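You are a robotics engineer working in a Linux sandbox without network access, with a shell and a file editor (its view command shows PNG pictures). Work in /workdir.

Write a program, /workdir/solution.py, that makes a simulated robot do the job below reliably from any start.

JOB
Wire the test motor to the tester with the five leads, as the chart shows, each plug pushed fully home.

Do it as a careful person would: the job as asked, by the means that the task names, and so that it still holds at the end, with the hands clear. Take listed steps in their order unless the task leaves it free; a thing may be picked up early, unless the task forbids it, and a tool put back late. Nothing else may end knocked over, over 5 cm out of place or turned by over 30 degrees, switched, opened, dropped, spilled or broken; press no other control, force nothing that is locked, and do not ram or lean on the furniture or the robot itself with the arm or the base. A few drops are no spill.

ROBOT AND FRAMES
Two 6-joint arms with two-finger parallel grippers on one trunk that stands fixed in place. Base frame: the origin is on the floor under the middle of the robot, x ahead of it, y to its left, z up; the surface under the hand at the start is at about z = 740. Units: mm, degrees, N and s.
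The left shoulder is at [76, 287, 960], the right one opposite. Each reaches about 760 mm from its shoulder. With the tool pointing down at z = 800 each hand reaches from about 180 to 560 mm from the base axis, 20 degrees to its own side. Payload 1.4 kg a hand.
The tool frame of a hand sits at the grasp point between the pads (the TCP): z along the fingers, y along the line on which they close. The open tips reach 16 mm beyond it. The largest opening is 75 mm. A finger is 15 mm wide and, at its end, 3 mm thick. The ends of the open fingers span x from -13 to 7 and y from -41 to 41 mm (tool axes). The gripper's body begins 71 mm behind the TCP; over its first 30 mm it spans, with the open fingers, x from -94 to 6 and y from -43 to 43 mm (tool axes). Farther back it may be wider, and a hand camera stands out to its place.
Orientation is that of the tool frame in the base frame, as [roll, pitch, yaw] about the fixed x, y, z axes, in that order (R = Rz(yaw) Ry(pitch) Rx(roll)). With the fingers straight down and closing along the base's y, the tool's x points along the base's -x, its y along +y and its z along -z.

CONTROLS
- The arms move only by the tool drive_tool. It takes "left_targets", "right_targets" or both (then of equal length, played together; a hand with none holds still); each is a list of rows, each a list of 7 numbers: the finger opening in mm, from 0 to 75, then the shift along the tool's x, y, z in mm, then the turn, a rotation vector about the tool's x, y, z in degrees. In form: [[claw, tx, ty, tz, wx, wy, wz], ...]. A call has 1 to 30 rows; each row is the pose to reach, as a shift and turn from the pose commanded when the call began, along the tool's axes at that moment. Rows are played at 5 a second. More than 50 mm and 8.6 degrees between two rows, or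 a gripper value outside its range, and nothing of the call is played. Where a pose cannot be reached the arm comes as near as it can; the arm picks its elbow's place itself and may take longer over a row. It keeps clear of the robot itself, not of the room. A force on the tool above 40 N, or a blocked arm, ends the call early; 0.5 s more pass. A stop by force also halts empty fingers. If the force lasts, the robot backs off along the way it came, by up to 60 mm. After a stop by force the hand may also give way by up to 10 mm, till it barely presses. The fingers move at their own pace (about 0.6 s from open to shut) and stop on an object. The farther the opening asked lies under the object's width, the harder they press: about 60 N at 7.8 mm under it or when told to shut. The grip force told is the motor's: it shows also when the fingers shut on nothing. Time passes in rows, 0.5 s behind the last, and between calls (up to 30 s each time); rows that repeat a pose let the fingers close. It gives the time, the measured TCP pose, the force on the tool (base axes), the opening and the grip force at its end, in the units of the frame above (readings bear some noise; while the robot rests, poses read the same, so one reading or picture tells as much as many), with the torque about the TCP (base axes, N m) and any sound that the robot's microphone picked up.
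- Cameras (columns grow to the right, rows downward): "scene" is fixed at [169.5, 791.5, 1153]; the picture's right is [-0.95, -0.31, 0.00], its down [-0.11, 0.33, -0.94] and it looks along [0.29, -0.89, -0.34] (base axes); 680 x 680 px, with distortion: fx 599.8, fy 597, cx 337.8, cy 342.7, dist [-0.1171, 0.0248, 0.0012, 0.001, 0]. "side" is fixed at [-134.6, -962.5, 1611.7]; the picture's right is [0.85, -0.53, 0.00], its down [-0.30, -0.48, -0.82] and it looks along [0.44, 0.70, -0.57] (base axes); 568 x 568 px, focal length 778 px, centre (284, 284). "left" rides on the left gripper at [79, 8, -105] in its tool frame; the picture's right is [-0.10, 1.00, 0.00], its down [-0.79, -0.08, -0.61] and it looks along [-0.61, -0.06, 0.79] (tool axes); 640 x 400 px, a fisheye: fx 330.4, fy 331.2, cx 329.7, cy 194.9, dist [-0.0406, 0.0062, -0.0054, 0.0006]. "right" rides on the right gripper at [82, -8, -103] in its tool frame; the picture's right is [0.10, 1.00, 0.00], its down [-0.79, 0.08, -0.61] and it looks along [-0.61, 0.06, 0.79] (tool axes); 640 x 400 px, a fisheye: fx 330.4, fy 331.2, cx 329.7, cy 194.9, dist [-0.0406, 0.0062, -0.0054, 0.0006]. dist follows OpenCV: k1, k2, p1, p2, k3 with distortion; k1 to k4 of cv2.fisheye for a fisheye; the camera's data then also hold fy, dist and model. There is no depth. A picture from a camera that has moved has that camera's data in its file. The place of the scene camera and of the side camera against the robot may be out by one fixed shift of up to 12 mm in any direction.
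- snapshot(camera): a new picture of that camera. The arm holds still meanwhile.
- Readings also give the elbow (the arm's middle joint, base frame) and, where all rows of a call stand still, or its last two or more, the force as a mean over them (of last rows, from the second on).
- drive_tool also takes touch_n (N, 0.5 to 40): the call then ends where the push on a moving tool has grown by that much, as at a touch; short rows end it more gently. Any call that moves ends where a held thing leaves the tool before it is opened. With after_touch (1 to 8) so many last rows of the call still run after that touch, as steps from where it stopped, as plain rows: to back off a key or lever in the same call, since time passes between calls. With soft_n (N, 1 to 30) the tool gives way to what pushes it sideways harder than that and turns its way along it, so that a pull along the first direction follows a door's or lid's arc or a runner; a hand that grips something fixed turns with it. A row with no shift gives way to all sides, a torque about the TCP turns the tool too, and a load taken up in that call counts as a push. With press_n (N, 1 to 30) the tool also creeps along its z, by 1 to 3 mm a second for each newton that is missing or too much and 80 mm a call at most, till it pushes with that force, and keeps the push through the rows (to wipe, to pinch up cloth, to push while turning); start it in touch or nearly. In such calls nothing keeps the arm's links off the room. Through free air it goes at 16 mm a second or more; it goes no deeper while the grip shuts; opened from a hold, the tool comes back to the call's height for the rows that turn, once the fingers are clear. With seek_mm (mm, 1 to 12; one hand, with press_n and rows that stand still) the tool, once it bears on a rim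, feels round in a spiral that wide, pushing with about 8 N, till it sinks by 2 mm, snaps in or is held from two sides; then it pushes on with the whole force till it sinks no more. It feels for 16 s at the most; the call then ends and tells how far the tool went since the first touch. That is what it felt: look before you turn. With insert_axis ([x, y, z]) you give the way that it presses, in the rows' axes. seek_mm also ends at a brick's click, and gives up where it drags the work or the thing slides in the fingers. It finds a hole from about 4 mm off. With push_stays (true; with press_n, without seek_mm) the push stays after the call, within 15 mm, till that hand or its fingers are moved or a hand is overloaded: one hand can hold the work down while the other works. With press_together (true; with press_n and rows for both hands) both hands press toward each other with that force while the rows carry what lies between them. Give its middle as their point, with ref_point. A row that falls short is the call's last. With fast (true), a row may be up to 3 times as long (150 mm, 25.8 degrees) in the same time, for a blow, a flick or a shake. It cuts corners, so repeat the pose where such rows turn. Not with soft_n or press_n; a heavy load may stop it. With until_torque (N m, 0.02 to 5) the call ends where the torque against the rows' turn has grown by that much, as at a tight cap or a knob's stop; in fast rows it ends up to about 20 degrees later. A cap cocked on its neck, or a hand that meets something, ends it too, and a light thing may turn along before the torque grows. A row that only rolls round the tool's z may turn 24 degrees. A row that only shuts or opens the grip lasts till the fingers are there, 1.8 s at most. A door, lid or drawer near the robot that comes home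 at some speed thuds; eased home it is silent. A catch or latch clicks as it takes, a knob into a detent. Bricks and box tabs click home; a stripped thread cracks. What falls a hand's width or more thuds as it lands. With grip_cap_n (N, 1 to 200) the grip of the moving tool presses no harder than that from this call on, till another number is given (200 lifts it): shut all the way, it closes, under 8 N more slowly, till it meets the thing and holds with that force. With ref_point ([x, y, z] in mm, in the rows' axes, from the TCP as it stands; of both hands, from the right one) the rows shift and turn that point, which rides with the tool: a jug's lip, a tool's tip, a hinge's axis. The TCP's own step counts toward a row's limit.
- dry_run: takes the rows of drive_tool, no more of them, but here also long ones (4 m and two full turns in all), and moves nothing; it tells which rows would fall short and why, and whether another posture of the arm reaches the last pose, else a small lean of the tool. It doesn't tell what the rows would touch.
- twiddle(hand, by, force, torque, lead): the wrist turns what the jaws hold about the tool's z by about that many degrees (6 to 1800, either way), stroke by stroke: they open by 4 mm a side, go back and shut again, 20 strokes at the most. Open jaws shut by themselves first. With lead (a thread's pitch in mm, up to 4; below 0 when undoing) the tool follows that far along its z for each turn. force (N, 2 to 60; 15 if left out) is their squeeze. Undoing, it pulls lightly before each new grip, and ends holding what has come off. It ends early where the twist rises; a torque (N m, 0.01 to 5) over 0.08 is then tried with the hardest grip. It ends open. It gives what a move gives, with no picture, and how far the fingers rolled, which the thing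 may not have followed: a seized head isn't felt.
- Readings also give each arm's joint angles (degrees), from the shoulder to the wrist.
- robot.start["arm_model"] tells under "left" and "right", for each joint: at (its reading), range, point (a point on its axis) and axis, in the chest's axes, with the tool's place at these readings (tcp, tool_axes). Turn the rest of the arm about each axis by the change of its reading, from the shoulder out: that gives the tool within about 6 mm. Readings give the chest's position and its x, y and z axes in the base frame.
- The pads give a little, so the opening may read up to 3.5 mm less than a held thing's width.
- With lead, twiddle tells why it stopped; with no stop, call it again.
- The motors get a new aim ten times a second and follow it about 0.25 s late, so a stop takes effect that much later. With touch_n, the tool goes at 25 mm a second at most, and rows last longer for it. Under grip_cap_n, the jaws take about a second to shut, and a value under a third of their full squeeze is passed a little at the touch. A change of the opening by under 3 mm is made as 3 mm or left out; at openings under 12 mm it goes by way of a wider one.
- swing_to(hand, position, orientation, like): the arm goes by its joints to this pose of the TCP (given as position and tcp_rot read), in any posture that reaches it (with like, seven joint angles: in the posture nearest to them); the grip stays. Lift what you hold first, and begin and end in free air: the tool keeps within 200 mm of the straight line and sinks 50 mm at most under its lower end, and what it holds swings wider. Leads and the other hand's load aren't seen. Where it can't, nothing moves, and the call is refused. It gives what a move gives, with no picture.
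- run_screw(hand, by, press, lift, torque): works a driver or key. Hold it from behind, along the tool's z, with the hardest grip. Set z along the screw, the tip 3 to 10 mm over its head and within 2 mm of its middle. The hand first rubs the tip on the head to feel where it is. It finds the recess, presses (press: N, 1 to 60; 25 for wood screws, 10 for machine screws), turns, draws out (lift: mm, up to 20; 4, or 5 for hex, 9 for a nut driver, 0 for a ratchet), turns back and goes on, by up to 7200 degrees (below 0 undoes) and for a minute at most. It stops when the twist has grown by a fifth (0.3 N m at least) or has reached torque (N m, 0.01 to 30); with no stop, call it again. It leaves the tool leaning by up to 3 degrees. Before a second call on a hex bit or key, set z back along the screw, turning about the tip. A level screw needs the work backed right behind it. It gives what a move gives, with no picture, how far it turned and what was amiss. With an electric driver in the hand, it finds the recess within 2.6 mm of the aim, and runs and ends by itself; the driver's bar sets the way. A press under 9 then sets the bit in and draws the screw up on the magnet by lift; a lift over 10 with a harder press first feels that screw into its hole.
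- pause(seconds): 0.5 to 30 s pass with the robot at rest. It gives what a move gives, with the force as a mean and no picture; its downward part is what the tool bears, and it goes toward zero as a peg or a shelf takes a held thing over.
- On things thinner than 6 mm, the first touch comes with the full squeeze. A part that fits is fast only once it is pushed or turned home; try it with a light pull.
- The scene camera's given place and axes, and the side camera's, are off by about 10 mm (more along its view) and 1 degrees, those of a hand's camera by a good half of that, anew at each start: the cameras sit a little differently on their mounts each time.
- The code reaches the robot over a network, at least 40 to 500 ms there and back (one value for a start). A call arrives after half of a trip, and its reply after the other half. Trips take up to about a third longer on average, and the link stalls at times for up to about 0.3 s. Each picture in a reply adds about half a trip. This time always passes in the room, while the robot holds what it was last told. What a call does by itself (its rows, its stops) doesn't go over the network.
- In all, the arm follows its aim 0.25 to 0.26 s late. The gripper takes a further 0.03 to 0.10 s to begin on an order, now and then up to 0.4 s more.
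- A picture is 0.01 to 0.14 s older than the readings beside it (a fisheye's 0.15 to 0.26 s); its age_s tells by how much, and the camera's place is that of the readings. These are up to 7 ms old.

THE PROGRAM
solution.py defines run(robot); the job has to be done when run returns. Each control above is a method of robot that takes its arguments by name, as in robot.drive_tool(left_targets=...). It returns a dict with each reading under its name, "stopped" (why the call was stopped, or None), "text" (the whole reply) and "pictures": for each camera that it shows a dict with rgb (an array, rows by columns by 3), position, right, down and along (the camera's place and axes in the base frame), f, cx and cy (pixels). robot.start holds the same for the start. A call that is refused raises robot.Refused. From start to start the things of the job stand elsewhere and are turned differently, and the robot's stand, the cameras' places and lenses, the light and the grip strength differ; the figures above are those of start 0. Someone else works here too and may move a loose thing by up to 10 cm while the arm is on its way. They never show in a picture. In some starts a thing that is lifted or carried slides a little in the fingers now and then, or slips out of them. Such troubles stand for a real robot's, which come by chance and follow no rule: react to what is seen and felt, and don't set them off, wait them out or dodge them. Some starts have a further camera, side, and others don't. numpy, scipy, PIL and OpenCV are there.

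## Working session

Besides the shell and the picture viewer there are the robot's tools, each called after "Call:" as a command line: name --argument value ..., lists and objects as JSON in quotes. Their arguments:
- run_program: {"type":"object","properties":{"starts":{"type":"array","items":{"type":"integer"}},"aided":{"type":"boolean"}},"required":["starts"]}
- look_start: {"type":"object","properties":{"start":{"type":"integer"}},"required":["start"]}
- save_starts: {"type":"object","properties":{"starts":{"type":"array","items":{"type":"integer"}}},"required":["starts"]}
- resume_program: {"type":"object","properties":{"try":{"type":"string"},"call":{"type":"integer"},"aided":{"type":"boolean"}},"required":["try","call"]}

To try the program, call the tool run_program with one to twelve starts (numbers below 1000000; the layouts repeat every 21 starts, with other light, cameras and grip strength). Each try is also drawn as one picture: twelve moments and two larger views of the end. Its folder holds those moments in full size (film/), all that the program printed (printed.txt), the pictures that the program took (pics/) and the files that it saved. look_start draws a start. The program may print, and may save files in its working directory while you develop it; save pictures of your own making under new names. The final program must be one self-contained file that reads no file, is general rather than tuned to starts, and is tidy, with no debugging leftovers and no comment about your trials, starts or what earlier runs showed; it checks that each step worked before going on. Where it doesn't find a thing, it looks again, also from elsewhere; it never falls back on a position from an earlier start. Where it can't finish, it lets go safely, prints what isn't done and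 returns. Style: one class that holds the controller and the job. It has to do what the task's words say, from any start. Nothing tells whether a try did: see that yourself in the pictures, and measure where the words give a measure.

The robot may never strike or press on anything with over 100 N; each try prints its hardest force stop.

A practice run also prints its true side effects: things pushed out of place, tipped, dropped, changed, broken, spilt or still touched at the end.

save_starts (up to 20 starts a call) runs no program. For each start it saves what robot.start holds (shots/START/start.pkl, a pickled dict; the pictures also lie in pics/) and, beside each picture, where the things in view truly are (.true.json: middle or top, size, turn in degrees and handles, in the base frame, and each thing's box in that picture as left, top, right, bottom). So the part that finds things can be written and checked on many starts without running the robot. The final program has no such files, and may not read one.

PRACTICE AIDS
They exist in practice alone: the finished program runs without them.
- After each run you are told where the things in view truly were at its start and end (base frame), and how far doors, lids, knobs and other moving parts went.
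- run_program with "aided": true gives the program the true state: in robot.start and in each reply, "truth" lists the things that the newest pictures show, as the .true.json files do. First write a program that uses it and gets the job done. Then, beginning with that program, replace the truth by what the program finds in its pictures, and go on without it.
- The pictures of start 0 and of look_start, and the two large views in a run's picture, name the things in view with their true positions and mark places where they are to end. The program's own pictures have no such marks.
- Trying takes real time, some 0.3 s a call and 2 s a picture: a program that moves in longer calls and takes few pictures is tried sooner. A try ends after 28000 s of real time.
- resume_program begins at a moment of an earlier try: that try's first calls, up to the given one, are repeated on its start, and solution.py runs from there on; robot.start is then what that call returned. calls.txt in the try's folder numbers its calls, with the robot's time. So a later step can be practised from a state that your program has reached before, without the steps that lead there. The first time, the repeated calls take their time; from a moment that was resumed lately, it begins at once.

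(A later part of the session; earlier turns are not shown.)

```bash
cd /workdir; cat dev/p_plan.py
```

```text
    # ------------------------------------------------------------------ planning

    def hull(self, gap):
        """Points on the hand, in tool axes, and the room that each of them needs."""
        edges = [((6.5, 3, 16), (-4.5, 3, 16), -2), ((-13, 3, 9), (-94, 16, -58), -1), ((-17, 4, 5.5), (-90, 15, -54.5), -1),
                 ((6.5, 6, -2), (6.5, 8, -13), 0), ((6.5, 12, -24), (6.5, 25, -55), 3), ((6.5, 25, -55), (-70, 20, -58), 0)]
        edges = [(np.add(a, [0, gap / 2, 0]), np.add(b, [0, gap / 2, 0]), room) for a, b, room in edges]
        edges += [((6, 43, -71), (-80, 43, -71), 6), ((-94, 43, -71), (-94, 0, -71), 0), ((6, 43, -101), (-94, 43, -101), 6),
                  ((6, 43, -71), (6, 0, -71), 6), ((-44, 0, -120), (-44, 0, -220), 42), ((20, 8, -108), (55, 8, -108), 14),
                  ((79, 8, -105), (79, 0, -105), 22)]
        rows = np.vstack([np.linspace([*a, room], [*b, room], int(np.linalg.norm(np.subtract(a, b)) / 14) + 2)
                          for a, b, room in edges])
        rows = np.vstack([rows, rows * [1, -1, 1, 1]])
        return rows[:, :3], rows[:, 3]

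    def front(self):
        return min((pose[1][0] for pose in self.panels.values()), default=np.inf)

    def panel_boxes(self):
        return [(pose, low, high) for panel, pose in self.panels.items() for low, high in self.BOXES[panel]]

    def obstacles(self):
        """Boxes that the hands keep out of, as (pose, low corner, high corner)."""
        stand = (np.eye(3), np.zeros(3)), (-300, -600, 782), (self.stand_edge, 600, 857)
        plugs = [((self.panels[key[0]][0], self.socket(*key)), (-48, -8, -45), (0, 8, 8)) for key in self.filled]
        return [stand] + self.panel_boxes() + plugs

    @staticmethod
    def distance(points, boxes):
        """From each point to the nearest box; negative inside one."""
        beyond = np.array([np.maximum(low - (points - p) @ R, (points - p) @ R - high) for (R, p), low, high in boxes])
        return (np.linalg.norm(np.maximum(beyond, 0), axis=-1) + np.minimum(beyond.max(axis=-1), 0)).min(axis=0)

    def clearance(self, poses, gap, held=None):
        """For each tool pose, the room left beyond what the hand and a held plug need."""
        points, room = self.hull(gap)
        if held:
            points = np.vstack([points, held[1] + np.outer([-15, 0, 15, 27], held[0][:, 0])])
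            room = np.r_[room, 7, 7, 7, 6]
        world = np.array([points @ R.T + p for R, p in poses])
        height = np.where(points[:, 2] < -20, world[..., 2] - self.TABLE, np.inf)
        return (np.minimum(height, self.distance(world, self.obstacles())) - room).min(axis=1)

    def grasp_pose(self, plug, grasp):
        """Tool pose that has a lying plug between the pads and the fingertips on the bench."""
        R = self.tool(self.heading(plug) + grasp.swivel, grasp.tilt, grasp.roll)
        lowest = min(R[2] @ [x, y, 16] for x in (6.5, -4.5) for y in (9.5, -9.5))
        pad = np.array([1, grasp.slide, (lowest + self.RADIUS - R[2, 0] - R[2, 1] * grasp.slide) / R[2, 2]])
        return R, plug[1] + grasp.along * plug[0][:, 0] - R @ pad

    def grasp_gap(self, grasp):
        skew = np.radians(abs((grasp.swivel + 90) % 180 - 90))
        return 2 * self.RADIUS / np.cos(skew) + 13 * np.tan(skew) + 10

    def crowding(self, colour, pose, gap):
        """How much of the other leads lies where the fingertips come down."""
        R, p = pose
        others = np.vstack([points for name, points in self.clutter.items() if name != colour])
        offsets = others - (p + R @ [1, 0, 13])[:2]
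        across = self.unit(R[:2, 1])
        return np.sum((np.abs(offsets @ across) < gap / 2 + 5) & (np.abs(offsets @ [-across[1], across[0]]) < 9))

    def grasps(self, colour, plug, direct):
        """Ways to take a plug, best first; a direct one holds it ready for its socket."""
        if direct:
            choices = itertools.product((0, 12, -12, 24, -24), [self.TILT], (0, 10, -10), [0], [-9.4])
        else:
            swivels = [flip + skew for flip in (0, 180) for skew in (0, 25, -25, 50, -50)]
            tilts = self.TILT, 15, -10, -30
            choices = [*itertools.product(swivels, tilts, (0, 12, -12, 24, -24), (0, 5, -5), [0]),
                       *itertools.product(swivels, tilts, [0], [0], (8, -8))]
        options = [SimpleNamespace(swivel=s, tilt=t, roll=r, slide=d, along=a) for s, t, r, d, a in choices]
        for grasp in options:
            grasp.gap = self.grasp_gap(grasp)
            pose = self.grasp_pose(plug, grasp)
            grasp.room = self.clearance([pose, self.raised(pose, self.HOVER)], grasp.gap).min()
            grasp.cost = (0.6 * (grasp.gap - 23) + 0.5 * abs(grasp.roll) + abs(grasp.slide) + 0.05 * abs(grasp.tilt - 15)
                          + 0.2 * abs(grasp.along) * (not direct) + 1.5 * max(0, 8 - grasp.room)
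                          + 0.4 * self.crowding(colour, pose, grasp.gap))
        return sorted((grasp for grasp in options if grasp.room > 0), key=lambda grasp: grasp.cost)

    def raised(self, pose, height):
        return pose[0], pose[1] + height * self.UP

    def margin(self, hand, *poses):
        """Degrees left to the nearest joint limit over some true poses."""
        least = 90.0
        for pose in poses:
            least = min(least, self.solve(hand, pose)[1])
            if least < 0:
                break
        return least

    def ready(self):
        """A plug's pose in the tool frame after a direct grasp."""
        F = self.tool(0, self.TILT).T
        return F, self.FINGERTIP + F @ [11, 0, 5.5]

    def at_socket(self, key, held, offset, pitch=0.0, yaw=0.0):
        """Tool pose that puts a held plug's tip at an offset from a socket's mouth."""
        R = self.panels[key[0]][0]
        axes = R @ self.frame(yaw, pitch)
        tip = self.socket(*key) + R @ np.asarray(offset, float)
        return self.compose((axes, tip - (self.HALF + self.PIN) * axes[:, 0]), self.inverse(held))

    def socket_margin(self, hand, key):
        return self.margin(hand, *(self.at_socket(key, self.ready(), (depth, 0, 0)) for depth in (25, -25)))

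    def direct_plan(self, colour, plug, key):
        """The hand and grasp that can take a plug straight to a socket, or None."""
        plans, grasps = [], self.grasps(colour, plug, True)
        for hand in self.HANDS:
            spare = self.socket_margin(hand, key)
            for grasp in grasps if spare > 14 else []:
                pose = self.grasp_pose(plug, grasp)
                margin = self.margin(hand, pose, self.raised(pose, self.HOVER))
                if margin > 4:
                    cost = grasp.cost + 0.5 * max(0, 30 - spare) + 0.5 * max(0, 10 - margin) + 2 * self.setbacks[hand, key]
                    plans.append(SimpleNamespace(hand=hand, grasp=grasp, spot=None, cost=cost))
                    break
        return min(plans, key=lambda plan: plan.cost, default=None)

    def free_spots(self, colour, plug, key, others):
        """Poses on the bench from which a plug could be taken straight to a socket, nearest first."""
        spots, clutter = [], np.vstack([points for name, points in self.clutter.items() if name != colour])
        inward = -np.sign(plug[1][1] - np.mean([pose[1][1] for pose in self.panels.values()]))
        for x, dy, turn in itertools.product(np.arange(self.front() - 90, 250, -20), (0, 30, -30, 60, -60, 100, -100),
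                                             (0, 30, 60, 90)):
            yaw = self.heading(plug) * (1 - turn / max(abs(self.heading(plug)), turn + 1))
            spot = self.frame(yaw), np.array([x, plug[1][1] + inward * dy, self.LYING_Z])
            if x > self.front() - 260 and all(np.linalg.norm(spot[1] - other[1]) > 50 for other in others):
                axis = spot[1][:2] + np.outer([-15, 0, 15], spot[0][:2, 0])
                room = np.linalg.norm(clutter[:, None] - axis, axis=2).min(initial=30)
                spots.append((0.1 * np.linalg.norm(spot[1] - plug[1]) + 0.1 * turn + max(0, 22 - room), spot))
        for _, spot in sorted(spots, key=lambda spot: spot[0]):
            plan = self.direct_plan(colour, spot, key)
            if plan and plan.cost < 11:
                yield spot

    def shift_plan(self, colour, plug, key, others):
        """The hand, grasp and free spot for laying a plug where it can be taken directly, or None."""
        takes = ((hand, grasp) for grasp in self.grasps(colour, plug, False) for hand in self.HANDS
                 if self.margin(hand, *(self.raised(self.grasp_pose(plug, grasp), h) for h in (0, self.HOVER))) > 6)
        takes = list(itertools.islice(takes, 16))
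        skip = (self.failures[key] // 2 * 3) % max(len(takes), 1)
        spots = list(itertools.islice(self.free_spots(colour, plug, key, others), 6 if takes else 0))
        for (hand, grasp), spot in itertools.product(takes[skip:] + takes[:skip], spots):
            pose = self.grasp_pose(spot, grasp)
            if self.clearance([pose], grasp.gap)[0] > 5 and self.margin(hand, pose, self.raised(pose, self.HOVER)) > 3:
                return SimpleNamespace(hand=hand, grasp=grasp, spot=spot)
        return None

    def rake_plan(self, plug):
        """The hand and poses (start, over the plug, end) for drawing a plug out from under the robot's stand, or None."""
        hands = self.HANDS if plug[1][1] > 0 else self.HANDS[::-1]
        for behind, tilt, yaw, hand in itertools.product((20, 15, 10), (-28, -35), (0, 15, -15), hands):
            R, outward = self.tool(yaw, tilt), self.frame(yaw)[:, 0]
            over = R, plug[1] - behind * outward - R @ [-4.5, 0, 16]
            poses = (R, over[1] - 45 * R[:, 2]), over, (R, over[1] + 70 * outward)
            if plug[1][0] < self.stand_edge + 50 and self.clearance(poses, 14).min() > 0 and self.margin(hand, *poses) > 4:
                return hand, poses
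        return None
```

```bash
cd /workdir; sed -n 1,340p dev/core.py
```

```text
"""Wire the test motor to the tester with five banana leads, guided by the hand cameras."""
import itertools
from collections import Counter
from types import SimpleNamespace

import cv2
import numpy as np
from scipy.optimize import least_squares, linear_sum_assignment
from scipy.spatial.transform import Rotation


class Unfinished(Exception):
    """The job cannot go on."""


class Wiring:
    HANDS = ("left", "right")
    PANELS = ("tester", "motor")
    JOINTS = [0, 1, 3, 4, 5, 6]
    STIFFNESS = np.radians([80, 80, 80, 10, 10, 10]) * 1000  # N mm per degree
    FRICTION = np.array([0.3, 0.8, 0.6, 0.5, 0.55, 0.5])  # degrees that each joint trails its command
    SAG = np.array([0, 0.15, 0, 0, 0, 0])  # degrees that the shoulder sags per 57 mm of the hand's leverage
    UP = np.array([0.0, 0.0, 1.0])
    TABLE = 740.0
    SOCKET_Z = TABLE + 45.0
    STAND_EDGE = 178.0
    BRINK = 228.0  # plugs this far before the sockets lie close to the bench's edge
    PITCH, RING, HOLE, LABEL_RISE = 45.0, 7.0, 2.1, 22.0
    LABEL_WIDTH = {"tester": 22, "motor": 11}
    RADIUS, HALF, PIN = 6.5, 15.0, 16.0
    LYING_Z = TABLE + RADIUS
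    FINGERTIP = np.array([6.5, 0.0, 16.0])
    TILT, HOVER = 41.0, 30.0
    TOUCH = 1.8  # how far above a grasp pose the hand reads when the bench bears it
    # The bulk behind each row of sockets, as boxes from the middle socket.
    BOXES = {"tester": [((0, -125, -45), (200, 125, 75))],
             "motor": [((0, -115, -45), (200, 115, 40)), ((35, -90, -45), (200, 110, 95))]}
    GRIP_GAP = 10.0, 13.0
    # Viewpoints over the bench: offset from a panel, tilt of the hand, finger gap.
    OVERVIEWS = [((-190, 140, 175), 0, 0), ((-110, 90, 165), 5, 0), ((-200, 60, 125), -14, 75), ((-150, 270, 165), 0, 75),
                 ((-120, -20, 150), 12, 75), ((-230, 200, 150), 0, 0)]
    # Where the pin feels for the hole, sideways and upwards from where it is seen.
    PROBES = [(0, 0), (0, -2), (0, 2), (2, 0), (-2, 0), (0, -4), (0, 4)]
    BENCH_RGB = np.array([112.0, 132.5, 105.0])
    # Per colour: hue range, least saturation, and the RGB mix that brings out its outline.
    COLOURS = {"brown": (13, 31, 0.38, (1, -1, 0)), "red": (-12, 11, 0.48, (1, -1, 0)),
               "yellow": (35, 70, 0.40, (0.5, 0.5, -1)), "green": (104, 138, 0.34, (-0.5, 1, -0.5)),
               "blue": (200, 240, 0.38, (-0.5, -0.5, 1))}

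    def __init__(self, robot):
        self.robot = robot
        self.state = robot.start
        self.model = robot.start["arm_model"]
        self.aim = {h: self.reading(h) for h in self.HANDS}
        self.opening = {h: 75.0 for h in self.HANDS}
        self.offsets = {h: np.zeros(6) for h in self.HANDS}
        self.mount, self.gain, self.panels, self.labels, self.filled = {}, {}, {}, {}, {}
        self.biases, self.stand_edge, self.snapped = {}, self.STAND_EDGE, False
        self.chart, self.clutter, self.phantoms, self.failures, self.setbacks = {}, {}, [], Counter(), Counter()
        for h in self.HANDS:
            picture = robot.start["pictures"][h]
            R, p = self.reading(h)
            axes = Rotation.from_matrix(np.array([picture[k] for k in ("right", "down", "along")]).T)
            self.mount[h] = R.T @ axes.as_matrix(), R.T @ (picture["position"] - p)
            self.gain[h] = np.ones(3)

    # ------------------------------------------------------------------ geometry

    @staticmethod
    def turn(degrees):
        return cv2.Rodrigues(np.radians(np.asarray(degrees, float)))[0]

    @staticmethod
    def turned(R):
        return Rotation.from_matrix(R).as_rotvec(degrees=True)

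    @staticmethod
    def unit(v):
        return v / np.linalg.norm(v, axis=-1, keepdims=True)

    def frame(self, yaw, pitch=0.0, roll=0.0):
        """Axes whose x points along a heading, raised by pitch."""
        return self.turn([0, 0, yaw]) @ self.turn([0, -pitch, 0]) @ self.turn([roll, 0, 0])

    def tool(self, yaw, tilt, roll=0.0):
        """Fingers down, then leant towards the heading by tilt and rolled about the heading."""
        return self.frame(yaw, 0, roll) @ self.turn([0, -tilt, 0]) @ np.diag([-1.0, 1.0, -1.0])

    def shifted(self, pose, twist):
        return self.turn(twist[3:]) @ pose[0], pose[1] + twist[:3]

    def twist(self, start, end):
        return np.r_[end[1] - start[1], self.turned(end[0] @ start[0].T)]

    @staticmethod
    def compose(outer, inner):
        return outer[0] @ inner[0], outer[1] + outer[0] @ inner[1]

    @staticmethod
    def inverse(pose):
        return pose[0].T, -pose[0].T @ pose[1]

    @staticmethod
    def heading(pose):
        return np.degrees(np.arctan2(pose[0][1, 0], pose[0][0, 0]))

    # ------------------------------------------------------------------ arm model

    def joints(self, hand):
        return np.array(self.state[hand + "_joint angles"])[self.JOINTS]

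    def chain(self, hand, q):
        """Tool pose and Jacobian (per degree) at the joint angles q."""
        model = self.model[hand]
        R, t, points, axes = np.eye(3), np.array(self.state["chest position"]), [], []
        for angle, j in zip(q, self.JOINTS):
            point, axis = np.array(model["point"][j]), self.unit(np.array(model["axis"][j]))
            points.append(R @ point + t)
            axes.append(R @ axis)
            step = self.turn(axis * (angle - model["at"][j]))
            R, t = R @ step, t + R @ (point - step @ point)
        tcp = R @ model["tcp"] + t
        jacobian = np.c_[np.radians(np.cross(axes, tcp - points)), axes].T
        return (R @ np.array(model["tool_axes"]).T, tcp), jacobian

    def solve(self, hand, pose):
        """Joint angles for a pose, and the degrees left to the nearest joint limit."""
        low, high = np.array(self.model[hand]["range"])[self.JOINTS].T
        side = 1 if hand == "left" else -1
        bearing = np.degrees(np.arctan2(300 - side * pose[1][1], pose[1][0] - 60))
        q = np.array([bearing, 35.0, 105.0, 35.0, 90.0, 0.0])
        weight = np.array([1, 1, 1, 3, 3, 3.0])
        for _ in range(30):
            reached, jacobian = self.chain(hand, q)
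            error, jacobian = self.twist(reached, pose) * weight, jacobian * weight[:, None]
            if np.linalg.norm(error) < 0.3:
                return q, min(np.min(q - low), np.min(high - q), q[2] - 18)
            step = np.linalg.solve(jacobian.T @ jacobian + 0.02 * np.eye(6), jacobian.T @ error)
            q += step * min(1, 30 / np.abs(step).max())
        return q, -90.0

    def reading(self, hand):
        R = Rotation.from_euler("xyz", self.state[hand + "_tcp_rot"], degrees=True).as_matrix()
        return R, np.array(self.state[hand + "_position"], float)

    def pose(self, hand):
        """Where the tool is, with the joints' calibrated offsets and their sag added to the reading."""
        jacobian = self.chain(hand, self.joints(hand))[1]
        return self.shifted(self.reading(hand), jacobian @ self.unread(hand, jacobian))

    def unread(self, hand, jacobian):
        """How much farther each joint is turned than it reads."""
        return self.offsets[hand] - self.SAG * (jacobian[2] + 5)

    # ------------------------------------------------------------------ pictures

    def look(self, hand):
        return self.view(hand, self.robot.snapshot(camera=hand)["pictures"][hand])

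    def view(self, hand, picture):
        rgb = cv2.GaussianBlur(picture["rgb"].astype(np.float32), (0, 0), 0.7) * self.gain[hand]
        view = SimpleNamespace(hand=hand, rgb=rgb.astype(np.float32), tool=self.pose(hand),
                               reading=self.reading(hand), jacobian=self.chain(hand, self.joints(hand))[1],
                               gap=self.state[hand + "_finger_gap"], dist=picture["dist"], marks={},
                               focal=np.array([picture["f"], picture["fy"]]),
                               centre=np.array([picture["cx"], picture["cy"]]))
        view.grey = np.log(view.rgb.mean(axis=2) + 12)
        return view

    def mended(self, view):
        """The view with the yellow painted back where sunlight has burnt a plug out to white."""
        rgb = view.rgb
        glare = cv2.morphologyEx(np.uint8(rgb[..., :2].min(axis=2) > 218), cv2.MORPH_OPEN, np.ones((5, 5)))
        _, blobs, stats, _ = cv2.connectedComponentsWithStats(glare)
        area, fringe = stats[:, cv2.CC_STAT_AREA], cv2.dilate(self.mask(rgb, "yellow"), np.ones((9, 9)))
        rgb[((np.bincount(blobs.ravel(), fringe.ravel()) > 0.2 * area) & (area < 3500))[blobs], 2] = 100
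        return view

    def camera(self, view):
        (R, p), (Rc, pc) = view.tool, self.mount[view.hand]
        return R @ Rc, p + R @ pc

    @staticmethod
    def bend(view, angle):
        return 1 + sum(k * angle ** (2 * n + 2) for n, k in enumerate(view.dist))

    def project(self, view, points):
        R, p = self.camera(view)
        local = (points - p) @ R
        off = np.hypot(local[..., :1], local[..., 1:2]) + 1e-9
        angle = np.minimum(np.arctan2(off, local[..., 2:]), 1.5)
        return view.centre + view.focal * local[..., :2] / off * angle * self.bend(view, angle)

    def rays(self, view, pixels):
        flat = (pixels - view.centre) / view.focal
        off = angle = np.linalg.norm(flat, axis=-1, keepdims=True) + 1e-9
        for _ in range(6):
            angle = off / self.bend(view, angle)
        return np.concatenate([flat / off * np.sin(angle), np.cos(angle)], axis=-1) @ self.camera(view)[0].T

    def on_level(self, view, pixels, z):
        origin, rays = self.camera(view)[1], self.rays(view, pixels)
        return origin + rays * (z - origin[2]) / np.minimum(rays[..., 2:], -0.02)

    @staticmethod
    def sample(image, pixels, outside=0.0):
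        grid = pixels.reshape(-1, pixels.shape[-2], 2).astype(np.float32)
        values = cv2.remap(image, grid, None, cv2.INTER_LINEAR, borderValue=[outside] * 4)
        return values.reshape(pixels.shape[:-1] + image.shape[2:])

    def balance(self, view):
        """Set the camera's colour gains so that the bench top shows its known colour."""
        hue, saturation, value = cv2.split(cv2.cvtColor(view.rgb, cv2.COLOR_RGB2HSV))
        bench = (hue > 70) & (hue < 170) & (saturation > 0.12) & (value > 60) & (value < 220)
        seen = np.median(view.rgb[bench], axis=0)
        change = self.BENCH_RGB / seen * seen.sum() / self.BENCH_RGB.sum()
        self.gain[view.hand] = self.gain[view.hand] * change
        view.rgb = (view.rgb * change).astype(np.float32)

    def mask(self, rgb, colour):
        low, high, least, _ = self.COLOURS[colour]
        hue, saturation, value = cv2.split(cv2.cvtColor(rgb, cv2.COLOR_RGB2HSV))
        found = ((hue - low) % 360 < high - low) & (saturation > least) & (value * saturation > 17)
        return found.astype(np.float32)

    def edges(self, image, pixels, normals, reach):
        """Along each normal: where the image falls (or its colour changes) most steeply, and by how much per pixel."""
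        steps = np.arange(-reach - 1.5, reach + 1.6, 0.5)
        profile = self.sample(image, pixels[:, None] + normals[:, None] * steps[:, None], np.nan)
        fall = np.nan_to_num(profile[:, :-2] - profile[:, 2:])
        fall = fall if image.ndim == 2 else np.linalg.norm(fall, axis=2)
        steps = steps[1:-1]
        liking = np.exp(-0.5 * (steps / (reach + 0.5)) ** 2)
        peak = 2 + np.argmax((fall * liking)[:, 2:-2], axis=1)
        window = peak[:, None] + np.arange(-2, 3)
        near = np.take_along_axis(fall, window, axis=1)
        weight = np.maximum(near - 0.6 * near[:, 2:3], 0) + 1e-9
        return (weight * steps[window]).sum(axis=1) / weight.sum(axis=1), near[:, 2]

    def fit(self, view, outline, sigma, reaches):
        """Adjust a model until its outline lies on the picture's edges.

        outline(x) gives a function from parameters to 3D points, and per point: a point just
        outside the outline, a step along it, the image to search and the least fall that counts.
        Returns the parameters and which points found their edge."""
        x = np.zeros(len(sigma))
        for reach in reaches:
            place, beyond, along, image, least = outline(x)
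            points = place(x)
            pixels = self.project(view, points)
            normals = self.unit(self.project(view, points + along) - pixels)[:, ::-1] * [1, -1]
            normals *= np.sign(np.sum((self.project(view, beyond) - pixels) * normals, axis=1))[:, None]
            shift, fall = self.edges(image, pixels, normals, reach)
            seen = fall > (least(pixels + normals * shift[:, None], normals) if callable(least) else least)
            slopes = np.array([np.sum((self.project(view, place(x + 0.01 * s * e)) - pixels) * normals, axis=1)
                               for s, e in zip(sigma, np.eye(len(x)))]).T * 100
            step = np.zeros(len(x))
            for _ in range(6):
                miss = shift - slopes @ step
                weight = seen / (1 + (miss / (0.3 * reach)) ** 2)
                step = np.linalg.solve((slopes.T * weight) @ slopes + np.eye(len(x)),
                                       (slopes.T * weight) @ shift - x / sigma)
            x = x + step * sigma
        return x, seen & (np.abs(miss) < 1.0)

    # ------------------------------------------------------------------ fingers

    def calibrate_mount(self, view):
        """Correct the camera's place on the hand from the outline of the open fingers."""
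        R, p = view.tool
        lines = [((6.5, 3, 14), (6.5, 8, -13), (0, 1, 0)), ((6.5, 8, -13), (6.5, 17, -35), (0, 1, 0)),
                 ((-6.3, 0, 14), (-35, 0, -19), (0, -1, 0)), ((6.5, 0.5, 16), (6.5, 2.5, 16), (0, 0, 1))]
        points, beyond, along = [], [], []
        for side in (1, -1):
            for (a, b, out), count in zip(lines, (14, 10, 18, 5)):
                line = np.linspace(a, b, count) + [0, view.gap / 2, 0]
                points.append(line * [1, side, 1])
                beyond.append((line + out) * [1, side, 1])
                along.append(np.tile(np.subtract(b, a) * [1, side, 1] * 0.02, (count, 1)))
        points, beyond, along = (np.vstack(v) @ R.T for v in (points, beyond, along))
        Rc = self.camera(view)[0]
        span = np.arange(-16, 16.1, 1.0)
        shifts = np.stack(np.meshgrid(span, span, span[::4]), axis=-1).reshape(-1, 1, 3) @ Rc.T
        outward = beyond - points
        contrast = [self.sample(view.grey, self.project(view, p + shifts + points + outward * s)) for s in (1, -1)]
        start = p + shifts[np.argmax(np.clip(contrast[0] - contrast[1], -0.2, 0.5).sum(axis=1)), 0]
        x, found = self.fit(view, lambda x: (lambda y: start + y + points, start + x + beyond, along, -view.grey, 0.05),
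                            np.full(3, 5.0), (4, 3, 2, 2))
        if found.mean() > 0.55:
            self.mount[view.hand] = self.mount[view.hand][0], self.mount[view.hand][1] - R.T @ (start + x - p)
        return found.mean()

    # ------------------------------------------------------------------ plugs

    def silhouette(self, eye):
        """Edges of a plug's body as seen from eye, in the plug's axes: points, points beyond them, steps along them."""
        facing = np.arctan2(eye[2], eye[1])
        limb = np.arccos(self.RADIUS / max(np.hypot(eye[1], eye[2]), self.RADIUS + 0.1))
        rows = []
        for angle in (facing - limb, facing + limb):
            radial = np.array([0, np.cos(angle), np.sin(angle)])
            rows += [([s, 0, 0] + self.RADIUS * radial, radial, [0.3, 0, 0]) for s in np.linspace(-14, 14, 12)]
        for sign in (-1, 1):
            end_seen = sign * eye[0] > self.HALF
            for angle in np.radians(np.arange(5, 360, 10)):
                radial = np.array([0, np.cos(facing + angle), np.sin(facing + angle)])
                near_side = np.cos(angle) > np.cos(limb)
                if near_side != end_seen or (end_seen and abs(self.unit(eye)[0]) > 0.8):
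                    rows.append(([sign * self.HALF, 0, 0] + (self.RADIUS - 0.2) * radial, radial + [sign * (not near_side or not end_seen), 0, 0],
                                 [0, -0.3 * radial[2], 0.3 * radial[1]]))
        points, outward, along = (np.array(v, float) for v in zip(*rows))
        return points, points + 0.3 * outward, along

    def tint(self, view, colour):
        """An image that is high where a colour shows, in light and in shade."""
        return np.log(view.rgb + 15) @ np.array(self.COLOURS[colour][3], np.float32)

    def fit_plug(self, view, colour, plug, sigma, reaches=(3, 2, 2)):
        """Refine a plug's pose (x towards the pin, origin amid the body); sigma is for xyz, pitch and yaw.

        Returns the pose and the share of its edges that were found."""
        image = np.dstack([np.log(view.rgb + 15), 2 * self.tint(view, colour)])

        def posed(x):
            return plug[0] @ self.frame(x[4], x[3]), plug[1] + plug[0] @ x[:3]

        def outline(x):
            R, p = posed(x)
            points, beyond, along = self.silhouette(R.T @ (self.camera(view)[1] - p))
            return lambda y: points @ posed(y)[0].T + posed(y)[1], beyond @ R.T + p, along @ R.T, image, 0.07

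        x, found = self.fit(view, outline, np.array(sigma, float), reaches)
        return posed(x), found.mean()

    def search_plug(self, view, colour, plug, along, across, up, pitches=(0,), yaws=(0,)):
        """Among poses shifted and turned from a plug's, the one whose edges show best with its colour inside: (score, pose)."""
        image = np.dstack([np.log(view.rgb + 15), self.tint(view, colour)])
        places = plug[1] + np.array(list(itertools.product(along, across, up))) @ plug[0].T
        options = []
        for pitch, yaw in itertools.product(pitches, yaws):
```

```bash
cd /workdir; sed -n 341,663p dev/core.py; cat dev/dbg.py dev/exp.py dev/rerun.py dev/brief.sh
```

```text
            R = plug[0] @ self.frame(yaw, pitch)
            points, beyond, step = self.silhouette(R.T @ (self.camera(view)[1] - plug[1]))
            middle, outer, further = (self.project(view, v @ R.T + plug[1]) for v in (points, beyond, points + step))
            normals = self.unit(further - middle)[:, ::-1] * [1, -1]
            normals *= 1.5 * np.sign(np.sum((outer - middle) * normals, axis=1, keepdims=True))
            pixels = self.project(view, places[:, None] + points @ R.T)
            fall = np.nan_to_num(self.sample(image, pixels - normals, np.nan) - self.sample(image, pixels + normals, np.nan))
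            score = (np.minimum(np.linalg.norm(fall[..., :3], axis=2), 0.4) + 2 * np.clip(fall[..., 3], -0.2, 0.2)).mean(axis=1)
            options.append((score.max(), (R, places[score.argmax()])))
        return max(options, key=lambda option: option[0])

    def cable_lead(self, view, colour, plug):
        """How much more of a lead's colour shows behind a plug than before it, in square millimetres."""
        R, p = plug
        eye = self.camera(view)[1]
        right = self.unit(np.cross(p - eye, R[:, 0]))
        down = self.unit(np.cross(p - eye, right))
        disc = np.array([a * right + b * down for a in range(-9, 10) for b in range(-9, 10) if np.hypot(a, b) < 9.5])
        mask = self.mask(view.rgb, colour)
        body = self.project(view, self.silhouette(R.T @ (eye - p))[0] * [1.08, 1.15, 1.15] @ R.T + p)
        cv2.fillConvexPoly(mask, cv2.convexHull(body.round().astype(np.int32)), 0)
        behind, before = (self.sample(mask, self.project(view, p + s * R[:, 0] + disc)).sum() for s in (-31, 31))
        return behind - before

    def likeness(self, view, mask, R, p):
        """How well plugs at the poses R[i], p[i] match a colour mask; 1 is perfect."""
        eye = self.unit(self.camera(view)[1] - p)
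        axis = R[..., 0]
        across = self.unit(np.cross(eye, axis))
        stretch = np.abs(np.sum(eye * axis, axis=-1, keepdims=True))
        stretch = np.minimum(stretch / np.sqrt(1.0001 - stretch ** 2), 5) * self.RADIUS

        def share(spots, push=0):
            points = np.stack([p + axis * (s + push * stretch) + across * w for s, w in spots], axis=-2)
            return self.sample(mask, self.project(view, points)).mean(axis=-1)

        body = share([(s, w) for s in (-13, -7, 0, 7, 13) for w in (-4, 0, 4)])
        flanks = share([(s, w) for s in (-12, -4, 4, 12) for w in (-10, 10)])
        ahead = share([(s, w) for s in (19, 23, 28) for w in (-3, 0, 3)], 1)
        tail = share([(-18, 0), (-21, 0), (-24, 0)], -0.7)
        shoulders = share([(s, w) for s in (-20, -24) for w in (-6.5, 6.5)], -0.7)
        return 0.75 * body + 0.25 * tail - 0.7 * flanks - 0.5 * ahead - 0.25 * shoulders

    def lying_plugs(self, view, colour):
        """Plugs of a colour that lie on the bench, best first, as (likeness, pose)."""
        mask = self.mask(view.rgb, colour)
        solid = cv2.morphologyEx(mask.astype(np.uint8), cv2.MORPH_CLOSE, np.ones((2, 2), np.uint8))
        depth = cv2.distanceTransform(solid, cv2.DIST_L2, 5)
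        on_bench = cv2.blur(np.float32(view.rgb[..., 1] > view.rgb[..., 0] + 3), (41, 41)) > 0.25
        rows, columns = np.nonzero((depth > 2.1) & on_bench & (cv2.blur(mask, (71, 71)) < 0.3))
        if not len(rows):
            return []
        spots = self.on_level(view, np.c_[columns, rows], self.LYING_Z)
        distance = np.linalg.norm(spots - self.camera(view)[1], axis=1)
        thick = depth[rows, columns] * distance / view.focal[0]
        keep = (thick > 3.6) & (thick < 11) & (distance < 520)
        spots, thick = spots[keep], thick[keep]
        headings = np.array([self.frame(yaw) for yaw in range(0, 360, 10)])
        grid = np.array([[a, b, 0] for a in (-12, -8, -4, 0, 4, 8, 12) for b in (-2, 0, 2)], float)
        plugs = []
        while len(spots) and len(plugs) < 10:
            spot = spots[np.argmax(thick)]
            spot = spots[np.linalg.norm(spots - spot, axis=1) < 22].mean(axis=0)
            R = np.repeat(headings, len(grid), axis=0)
            p = spot + np.einsum("hij,gj->hgi", headings, grid).reshape(-1, 3)
            score = self.likeness(view, mask, R, p)
            best = np.argmax(score)
            plugs.append((score[best], (R[best], p[best])))
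            keep = np.linalg.norm(spots - spot, axis=1) > 26
            keep[np.argmax(thick)] = False
            spots, thick = spots[keep], thick[keep]
        return sorted((plug for plug in plugs if plug[0] > 0.45), key=lambda plug: -plug[0])

    # ------------------------------------------------------------------ motion

    def rows(self, hand, path):
        R0, p0 = self.aim[hand]
        return {hand + "_targets": [[float(self.opening[hand]), *(R0.T @ (p - p0)).tolist(), *self.turned(R0.T @ R).tolist()]
                                    for R, p in path]}

    def drive(self, hand, path, **options):
        """Play a list of commanded poses; tells whether the arm got through them."""
        for first in range(0, len(path), 30):
            part = path[first:first + 30]
            self.state = self.robot.drive_tool(**self.rows(hand, part), **options)
            self.aim[hand] = part[-1]
            self.snapped |= "snap" in str(self.state.get("heard"))
            if self.state["stopped"] or "out of reach" in self.state["text"]:
                self.note("STOP", hand, self.state["stopped"], [v for k, v in self.state.items() if "out of reach" in k])
                self.aim[hand] = self.reading(hand)
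                return False
        return True

    def line(self, start, end, step=45.0):
        twist = self.twist(start, end)
        count = int(max(np.linalg.norm(twist[:3]) / step, np.linalg.norm(twist[3:]) / 8.0)) + 1
        return [self.shifted(start, twist * k / count) for k in range(1, count + 1)]

    def moved(self, hand, turns):
        """The pose that the hand would read with its joints turned from where they are."""
        q = self.joints(hand)
        return self.shifted(self.reading(hand), self.twist(self.chain(hand, q)[0], self.chain(hand, q + turns)[0]))

    def turns(self, hand, pose):
        """The joint turns that lead from the hand's reading to a nearby pose."""
        turns = np.zeros(6)
        for _ in range(4):
            jacobian = self.chain(hand, self.joints(hand) + turns)[1]
            step = np.linalg.solve(jacobian.T @ jacobian + 1e-4 * np.eye(6), jacobian.T @ self.twist(self.moved(hand, turns), pose))
            turns += step * min(1, 15 / (np.abs(step).max() + 1e-9))
        return turns

    def turns_to(self, hand, pose):
        """The joint turns that take the tool to a nearby true pose."""
        return self.turns(hand, self.shifted(pose, -self.twist(self.reading(hand), self.pose(hand))))

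    def glide(self, hand, end, step, **options):
        """Command a straight line and let the arm come to rest."""
        return self.drive(hand, self.line(self.aim[hand], end, step) + [end] * 2, **options)

    def ease(self, hand, pose, step=8.0, **options):
        """Go straight to a nearby true pose, commanding as much more as the joints' friction holds back."""
        turns = self.turns_to(hand, pose)
        return self.glide(hand, self.moved(hand, turns + np.clip(turns / 0.3, -1, 1) * self.FRICTION), step, **options)

    def travel(self, hand, goal, held=None):
        """Swing the arm by its joints to a true pose, over whatever stands in the way."""
        start, gap = self.pose(hand), max(self.opening[hand], self.state[hand + "_finger_gap"])
        first, last = self.joints(hand), self.solve(hand, goal)[0]
        first = first + self.unread(hand, self.chain(hand, first)[1])
        needed, best = min(8, self.clearance([start, goal], gap, held).min() - 2), (-np.inf, None)
        far = np.linalg.norm((goal[1] - start[1])[:2]) > 40 or np.linalg.norm(self.twist(start, goal)[3:]) > 30
        for height, back in itertools.product((0, 85, 120, 160, 200)[int(far):], (0, 35)):
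            corners = [first]
            for R, p in (start, goal):
                rise = self.TABLE + height - (p + R @ self.FINGERTIP)[2]
                q, margin = self.solve(hand, (R, p + [-back * (p[0] > self.front() - 100), 0, max(rise, 0)]))
                corners += [q] if margin > 2 and (rise > 0 or back) else []
            path = self.joint_path(hand, corners + [last], 22 if held else 36)
            poses = [self.chain(hand, q)[0] for q in path]
            tips = [(p + R @ self.FINGERTIP)[2] - self.TABLE for R, p in poses]
            room = min(self.clearance(poses, gap, held).min(), needed + min(tips) + 3 - min(tips[0], tips[-1], 45))
            best = max(best, (room, path), key=lambda option: option[0])
            if room >= needed:
                break
        self.note("travel", hand, len(best[1]), "room %.0f need %.0f" % (best[0], needed), height, back, only=best[0] < needed)
        poses = [self.chain(hand, q - self.unread(hand, self.chain(hand, q)[1]))[0] for q in best[1]]
        lag, rows = self.twist(poses[0], self.aim[hand]), [self.aim[hand]]
        for share, pose in zip(np.linspace(1, 0, len(poses))[1:], poses[1:]):
            rows += self.line(rows[-1], self.shifted(pose, lag * share))
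        return self.drive(hand, rows[1:] + rows[-1:] * 3)

    def joint_path(self, hand, corners, step):
        path = corners[:1]
        for a, b in zip(corners, corners[1:]):
            twist = np.abs(self.chain(hand, (a + b) / 2)[1] @ (b - a))
            count = int(max(np.linalg.norm(twist[:3]) / step, np.linalg.norm(twist[3:]) / 6)) + 1
            path += list(np.linspace(a, b, count + 1)[1:])
        return path

    def grip(self, hand, opening):
        self.opening[hand] = opening
        self.drive(hand, [self.aim[hand]] * 3)

    def realign(self, hand):
        """Command the pose that the hand reads: relative moves let the commanded pose stray from the one on record."""
        pose, position, orientation = self.reading(hand), self.state[hand + "_position"], self.state[hand + "_tcp_rot"]
        try:
            self.state = self.robot.swing_to(hand=hand, position=list(position), orientation=list(orientation),
                                             like=list(self.state[hand + "_joint angles"]))
            self.aim[hand] = pose
        except self.robot.Refused:
            self.note("REFUSED realign")

    # ------------------------------------------------------------------ sockets

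    def socket(self, panel, index):
        R, p = self.panels[panel]
        return p + R[:, 1] * self.PITCH * (2 - index)

    def ring_template(self, panel, per_mm):
        half = int(round(10 * per_mm))
        radius = np.hypot(*np.mgrid[-half:half + 1, -half:half + 1]) / per_mm
        levels = (0.2, 1.0, 0.0) if panel == "tester" else (0.0, 0.55, 1.0)
        return np.interp(radius, (self.HOLE - 0.7, self.HOLE + 0.7, self.RING - 0.7, self.RING + 0.7),
                         (levels[0], levels[1], levels[1], levels[2])).astype(np.float32)

    def face(self, pose, width, height, per_mm):
        """Grid of points on an upright face, as someone in front of it sees them."""
        down, right = np.mgrid[-height * per_mm:height * per_mm + 1, -width * per_mm:width * per_mm + 1] / per_mm
        return pose[1] - right[..., None] * pose[0][:, 1] - down[..., None] * pose[0][:, 2]

    def find_panel(self, view, panel):
        """Search a picture for the panel's row of five rings; its rough pose, or None."""
        eye = self.camera(view)[1]
        grid = self.face((np.eye(3), eye + [330, 0, -160]), 420, 130, 1)
        flat = self.sample(view.grey, self.project(view, grid))
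        score = np.max([cv2.matchTemplate(cv2.copyMakeBorder(flat, *[len(t) // 2] * 4, cv2.BORDER_REPLICATE), t,
                                          cv2.TM_CCOEFF_NORMED)
                        for t in (self.ring_template(panel, scale) for scale in (0.75, 0.9, 1.1, 1.35))], axis=0)
        contrast = cv2.dilate(flat, np.ones((17, 17))) - cv2.erode(flat, np.ones((17, 17)))
        peaks = np.argwhere((score == cv2.dilate(score, np.ones((15, 15)))) & (score > 0.5) & (contrast > 0.25))
        peaks = peaks[np.argsort(-score[tuple(peaks.T)])[:60]]
        best = 0.0, None
        for a in peaks:
            for b in peaks:
                rise, length = b - a
                if 110 < length < 290 and abs(rise) < 0.15 * length:
                    gaps = np.linalg.norm((np.linspace(a, b, 5)[:, None] - peaks) * [2, 1], axis=2)
                    total = score[tuple(peaks[gaps.argmin(axis=1)].T)].sum()
                    if gaps.min(axis=1).max() < 0.035 * length and total > best[0]:
                        middle = grid[tuple(peaks[gaps[2].argmin()])]
                        best = total, eye + (middle - eye) * 4 * self.PITCH / np.hypot(rise, length)
        return None if best[0] < 3.2 else (np.eye(3), best[1])

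    def past_hand(self, view, plug=None):
        """Where a picture is not hidden by the fingers or a held plug."""
        R, p = view.tool
        hidden = np.zeros(view.grey.shape, np.uint8)
        tip = [(6.5, 0, 16), (6.5, 3, 16), (-4.5, 0, 16), (-4.5, 3, 16), (6.5, 8, -13), (6.5, 0, -13), (-30, 0, -13)]
        root = [(6.5, 8, -13), (6.5, 0, -13), (-30, 0, -13), (-66, 0, -46), (6.5, 0, -60), (6.5, 28, -60)]
        solids = [p + ((np.array(part) + [0, view.gap / 2, 0]) * [1, side, 1]) @ R.T
                  for part in (tip, root) for side in (1, -1)]
        if plug:
            circle = np.array([[0, np.cos(a), np.sin(a)] for a in np.radians(range(0, 360, 20))])
            for back, front, radius in ((-self.HALF, self.HALF, self.RADIUS), (0, self.HALF + self.PIN, 2)):
                solids.append(plug[1] + np.vstack([circle * radius + [s, 0, 0] for s in (back, front)]) @ plug[0].T)
        for solid in solids:
            cv2.fillConvexPoly(hidden, cv2.convexHull(self.project(view, solid).round().astype(np.int32)), 1)
        return 1 - hidden.astype(np.float32)

    def clear_view(self, view, plug=None):
        """Where a picture can show the panels: no finger, lead or plug in front."""
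        plain = np.ptp(view.rgb, axis=2) < 0.4 * view.rgb.max(axis=2) + 14
        return cv2.erode(self.past_hand(view, plug) * plain, np.ones((3, 3)))

    def mark(self, key):
        """Middle of a socket's ring, (panel, index), or of the label over it, (panel, index, "label")."""
        return self.socket(*key[:2]) + self.UP * self.LABEL_RISE * (len(key) > 2)

    def find_marks(self, view, panel, reach, plug=None):
        """Pixels of a panel's free rings and its labels, searched within reach of where they are expected."""
        clear, scores, grids = self.clear_view(view, plug), {}, {}
        templates = {(panel, index): self.ring_template(panel, 2) for index in range(5) if (panel, index) not in self.filled}
        templates.update({key: label for key, label in self.labels.items() if key[0] == panel})
        for key, template in templates.items():
            rows, columns = np.array(template.shape) // 2
            pixels = self.project(view, self.face((self.panels[panel][0], self.mark(key)),
                                                  reach + columns // 2, reach + rows // 2, 2))
            flat, weight = self.sample(view.grey, pixels), self.sample(clear, pixels)
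            flat -= flat.mean()

            def summed(image, kernel):
                return cv2.matchTemplate(image, kernel, cv2.TM_CCORR).astype(float)

            ones = np.ones_like(template)
            count = summed(weight, ones) + 1e-3
            mean_i, mean_t = summed(weight * flat, ones) / count, summed(weight, template) / count
            var_i = np.maximum(summed(weight * flat ** 2, ones) / count - mean_i ** 2, 0) + 0.05 ** 2
            var_t = np.maximum(summed(weight, template ** 2) / count - mean_t ** 2, 0) + 0.05 ** 2
            match = (summed(weight * flat, template) / count - mean_i * mean_t) / np.sqrt(var_i * var_t)
            enough = template.size * (0.7 if key in self.labels else 0.25)
            scores[key] = (match * np.minimum(count / enough, 1)).astype(np.float32)
            grids[key] = pixels[rows:-rows, columns:-columns].astype(np.float32)
        size = 2 * int(reach / 2 + 2) + 1
        together = sum(np.maximum(cv2.dilate(s, np.ones((size, size))) - 0.4, 0) ** 2 for s in scores.values())
        middle = np.array(np.unravel_index(np.argmax(cv2.GaussianBlur(together, (0, 0), 2)), together.shape))
        near = np.abs(np.moveaxis(np.indices(together.shape), 0, 2) - middle).max(axis=2) <= size // 2 + 1
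        near[[0, -1]] = near[:, [0, -1]] = False
        marks = {}
        for key, score in scores.items():
            r, c = np.unravel_index(np.argmax(np.where(near, score, -1)), score.shape)
            if score[r, c] > 0.68 and score[r, c] >= score[r - 1:r + 2, c - 1:c + 2].max():
                fine = [0.5 * (a - b) / (a + b - 2 * score[r, c] - 1e-9)
                        for a, b in (score[r, [c - 1, c + 1]], score[[r - 1, r + 1], c])]
                marks[key] = self.sample(grids[key], np.array([[[c + fine[0], r + fine[1]]]]))[0, 0]
        return marks

    def sight(self, view, panels, reach, least):
        """Note with a picture the rings that it shows of some panels, for the calibration."""
        for panel in panels:
            rings = self.find_marks(view, panel, reach)
            view.marks = {key: pixel for key, pixel in view.marks.items() if key[0] != panel}
            view.marks.update(rings if len(rings) >= least else {})

    def calibrate_arms(self, views):
        """Find the joints' offsets and the panels' places that explain all sightings of the rings."""

        def misses(x):
            self.offsets = dict(zip(self.HANDS, x[:12].reshape(2, 6)))
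            for name, (px, py, yaw) in zip(self.PANELS, x[12:18].reshape(2, 3)):
                self.panels[name] = self.frame(yaw), np.array([px, py, self.SOCKET_Z])
            result = [x[:12] / np.tile([0.7, 0.7, 0.7, 2, 2, 2], 2), (x - start)[12:18] / 50, x[[14, 17]] / 8, x[18:] / 0.2]
            for view, play in zip(views, x[18:].reshape(-1, 6)):
                view.tool = self.shifted(view.reading, view.jacobian @ (self.unread(view.hand, view.jacobian) + play))
                result.append(self.softened(self.mark_misses(view) / 0.4))
            return np.concatenate(result)

        places = [(*self.panels[name][1][:2], self.heading(self.panels[name])) for name in self.PANELS]
        start = np.r_[self.offsets["left"], self.offsets["right"], np.ravel(places), np.zeros(6 * len(views))]
        misses(least_squares(misses, start, max_nfev=25).x)
        self.stand_edge = self.STAND_EDGE + np.mean([view.tool[1][0] - view.reading[1][0] for view in views])

    def mark_misses(self, view):
        points = np.reshape([self.mark(key) for key in view.marks], (-1, 3))
        return self.project(view, points).ravel() - np.ravel(list(view.marks.values()))

    @staticmethod
    def softened(miss):
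        return miss / (1 + (miss / 3) ** 2) ** 0.25

    def locate(self, view, panel, reach, plug=None):
        """Correct a view's tool pose by the panel's marks that it shows; tells whether there were enough of them."""
        start, sigma = view.tool, np.array([6, 6, 6, 0.7, 0.4, 0.7])
        view.marks = self.find_marks(view, panel, reach, plug and self.compose(view.tool, plug))

        def misses(x):
            view.tool = self.shifted(start, x * sigma)
            return np.r_[x, self.softened(self.mark_misses(view) / 0.3)]

        if len(view.marks) >= 3:
            misses(least_squares(misses, np.zeros(6)).x)
        return len(view.marks) >= 3


import pickle, time, copy, glob
np.set_printoptions(precision=1, suppress=True, linewidth=170)
A = np.array
class Spy:
    def __init__(s, robot):
        s.r = robot; s.start = robot.start; s.Refused = robot.Refused; s.n = 0; s.log = []; s.truth = robot.start.get('truth'); s.w = None; s.ck = {}
    def __getattr__(s, name):
        def call(**k):
            if s.w is not None: aim = copy.deepcopy(s.w.aim)
            r = getattr(s.r, name)(**k); s.n += 1
            if 'truth' in r and r['truth']: s.truth = r['truth']
            s.log.append((s.n, name, k, {a: b for a, b in r.items() if a != 'pictures'}, aim if s.w is not None else None))
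            return r
        return call
    def mark(s, tag, quiet=False, **extra):
        d = {k: v for k, v in s.w.__dict__.items() if k not in ('robot', 'sightings') and not callable(v)}
        d['state'] = {k: v for k, v in d['state'].items() if k != 'pictures'}
        s.ck[s.n] = pickle.dumps((d, extra)); quiet or print('MARK', s.n, tag)
    def restore(s, run, n):
        d, extra = pickle.loads(pickle.load(open('/workdir/runs/%s/ck.pkl' % run, 'rb'))[n])
        w = Wiring.__new__(Wiring); w.__dict__.update(d); w.robot = s; w.sightings = []; s.w = w; s.n = n
        return w, extra
    def plug(s, colour, near):
        if not s.truth: return None
        T = s.truth['things'] if isinstance(s.truth, dict) else s.truth
        ts = [t for t in T if t['name'] == colour + ' plug']
        if not ts: return None
        t = min(ts, key=lambda t: np.linalg.norm(np.array(t['centre']) - near))
        return t['centre'], t['tilt']
    def save(s):
        pickle.dump(s.log, open('log.pkl', 'wb')); pickle.dump(s.ck, open('ck.pkl', 'wb'))
def st(w, h, tag=''):
    r = w.state; R, p = w.reading(h)
    print(' #%d %s %s t=%.0f read' % (w.robot.n, tag, h[0], r['time_s']), p, 'aim-read', w.aim[h][1] - p, 'F', r.get(h + '_mean force', r[h + '_wrist_force']), 'gap', r[h + '_finger_gap'], (r['stopped'] or '')[:60], r.get('sound') or '')
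def ang(R):
    a = R[:, 0]; return np.degrees([np.arctan2(a[1], a[0]), np.arcsin(a[2])])
LOG=[]
def _note(self,*a,only=True):
    if not only: return
    r=self.robot if hasattr(self,'robot') else None
    if not isinstance(r,Spy): return
    if a[0]=='MARK': r.mark('',hand=a[1],quiet=True)
    f=lambda x: '%.1f'%x if isinstance(x,float) else str({k:(round(float(v),1)) for k,v in x.items()}) if isinstance(x,dict) else str(x)
    import re
    LOG.append(re.sub(r' +',' ',re.sub(r"np.float64|array|'[a-z]+': |stopped in |; the commanded.*|\(the readings.*|[',]",'','#%d '%r.n+' '.join(f(x) for x in a))))
    open('notes.txt','a').write(LOG[-1]+'\n')
def _describe(self,colour,plug):
    t=self.robot.plug(colour,plug[1]) if isinstance(getattr(self,'robot',None),Spy) else None
    c=plug[1]+2*plug[0][:,0]; a=ang(plug[0])
    return '(%.0f %.0f %.0f y%.0f p%.1f)'%(*c,*a)+(' T(%.0f %.0f %.0f t%d)'%(*t[0],t[1]) if t else '')
def _dheld(self,held):
    F=self.tool(0,self.TILT).T; return '%s %s'%(F.T@(held[1]-self.FINGERTIP),ang(F.T@held[0]))
Wiring.note=_note; Wiring.describe=_describe; Wiring.describe_held=_dheld
def run(robot):
    robot=Spy(robot); w=Wiring(robot); robot.w=w
    try:
        w.survey()
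        w.study_chart(); w.note(w.chart.items(),[m.round(2).tolist() for m in w.match])
        print('undone',w.wire(),dict(w.failures))
    except Unfinished as e: print(e)
    finally:
        print(len(w.filled),'filled'); robot.save()
"""Replay a run's own solution.py offline against its log; stop before call N+1 and hand back the stack's locals."""
from off import *
from zoom import files
import os, types, copy
class Halt(BaseException): pass
def rerun(run,N,src=None,hook=None):
    d=sorted(glob.glob('/workdir/runs/%s*'%run))[-1]; s=int(d.split('start')[-1].split('_')[0])
    log={e[0]:e for e in pickle.load(open(d+'/log.pkl','rb'))}; F=files(run)
    m=types.ModuleType('sol'); exec(compile(open(src or d+'/solution.py').read(),'sol','exec'),m.__dict__)
    ck=pickle.load(open(d+'/ck.pkl','rb')); n0=max(n for n in ck if n<=N)
    m.Wiring.note=lambda *a:None
    class R:
        Refused=ZeroDivisionError; n=n0
        def __getattr__(s,name):
            def call(**k):
                if s.n==N:
                    f=sys._getframe(); st=[]
                    while f: st.append((f.f_code.co_name,dict(f.f_locals))); f=f.f_back
                    e=Halt(); e.stack=st; raise e
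                s.n+=1; e=log[s.n]; assert e[1]==name,(s.n,e[1],name)
                r=dict(e[3])
                if 'refused' in r: raise ZeroDivisionError
                if name=='snapshot': r['pictures']={k['camera']:pic(F[s.n][:-4])}
                return r
            return call
    dd,extra=pickle.loads(ck[n0]); w=m.Wiring.__new__(m.Wiring); w.__dict__.update(dd); w.sightings=[]; w.robot=R()
    if hook: hook(w)
    try: w.wire(**extra)
    except Halt as e: return w,e.stack,d
def checkpoint(run,N):
    w,stack,d=rerun(run,N)
    extra={}
    for name,l in stack:
        for k in ('task','offset','hand','colour','key','held'):
            if k in l and k not in extra: extra[k]=l[k]
    dd={k:v for k,v in w.__dict__.items() if k not in('robot','sightings') and not callable(v)}
    dd['state']={k:v for k,v in dd['state'].items() if k!='pictures'}
    os.makedirs('/workdir/cks',exist_ok=True); pickle.dump((dd,extra),open('/workdir/cks/%s_%d.pkl'%(run,N),'wb'))
    return w,extra
if __name__=='__main__':
    for n in sys.argv[2:]:
        w,extra=checkpoint(sys.argv[1],int(n)); print(n,list(extra),w.tip(extra['task']) if 'task' in extra else '')
#!/bin/bash
# brief.sh RUN [from to [pattern]]
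f=$(ls -d /workdir/runs/$1* | tail -1)/notes.txt
awk -v a=${2:-0} -v b=${3:-99999} '{n=substr($1,2)+0} n>=a&&n<=b' $f | grep -E "${4:-PLAN|RAKE|STOP|seat|travel|REFUS|survey}" | grep -v "the arm was blocked" | sed 's/ (right hand)//; s/ (left hand)//; s/the force on the tool passed its limit/force/; s/\.0\b//g' | cut -c1-${W:-130}
```

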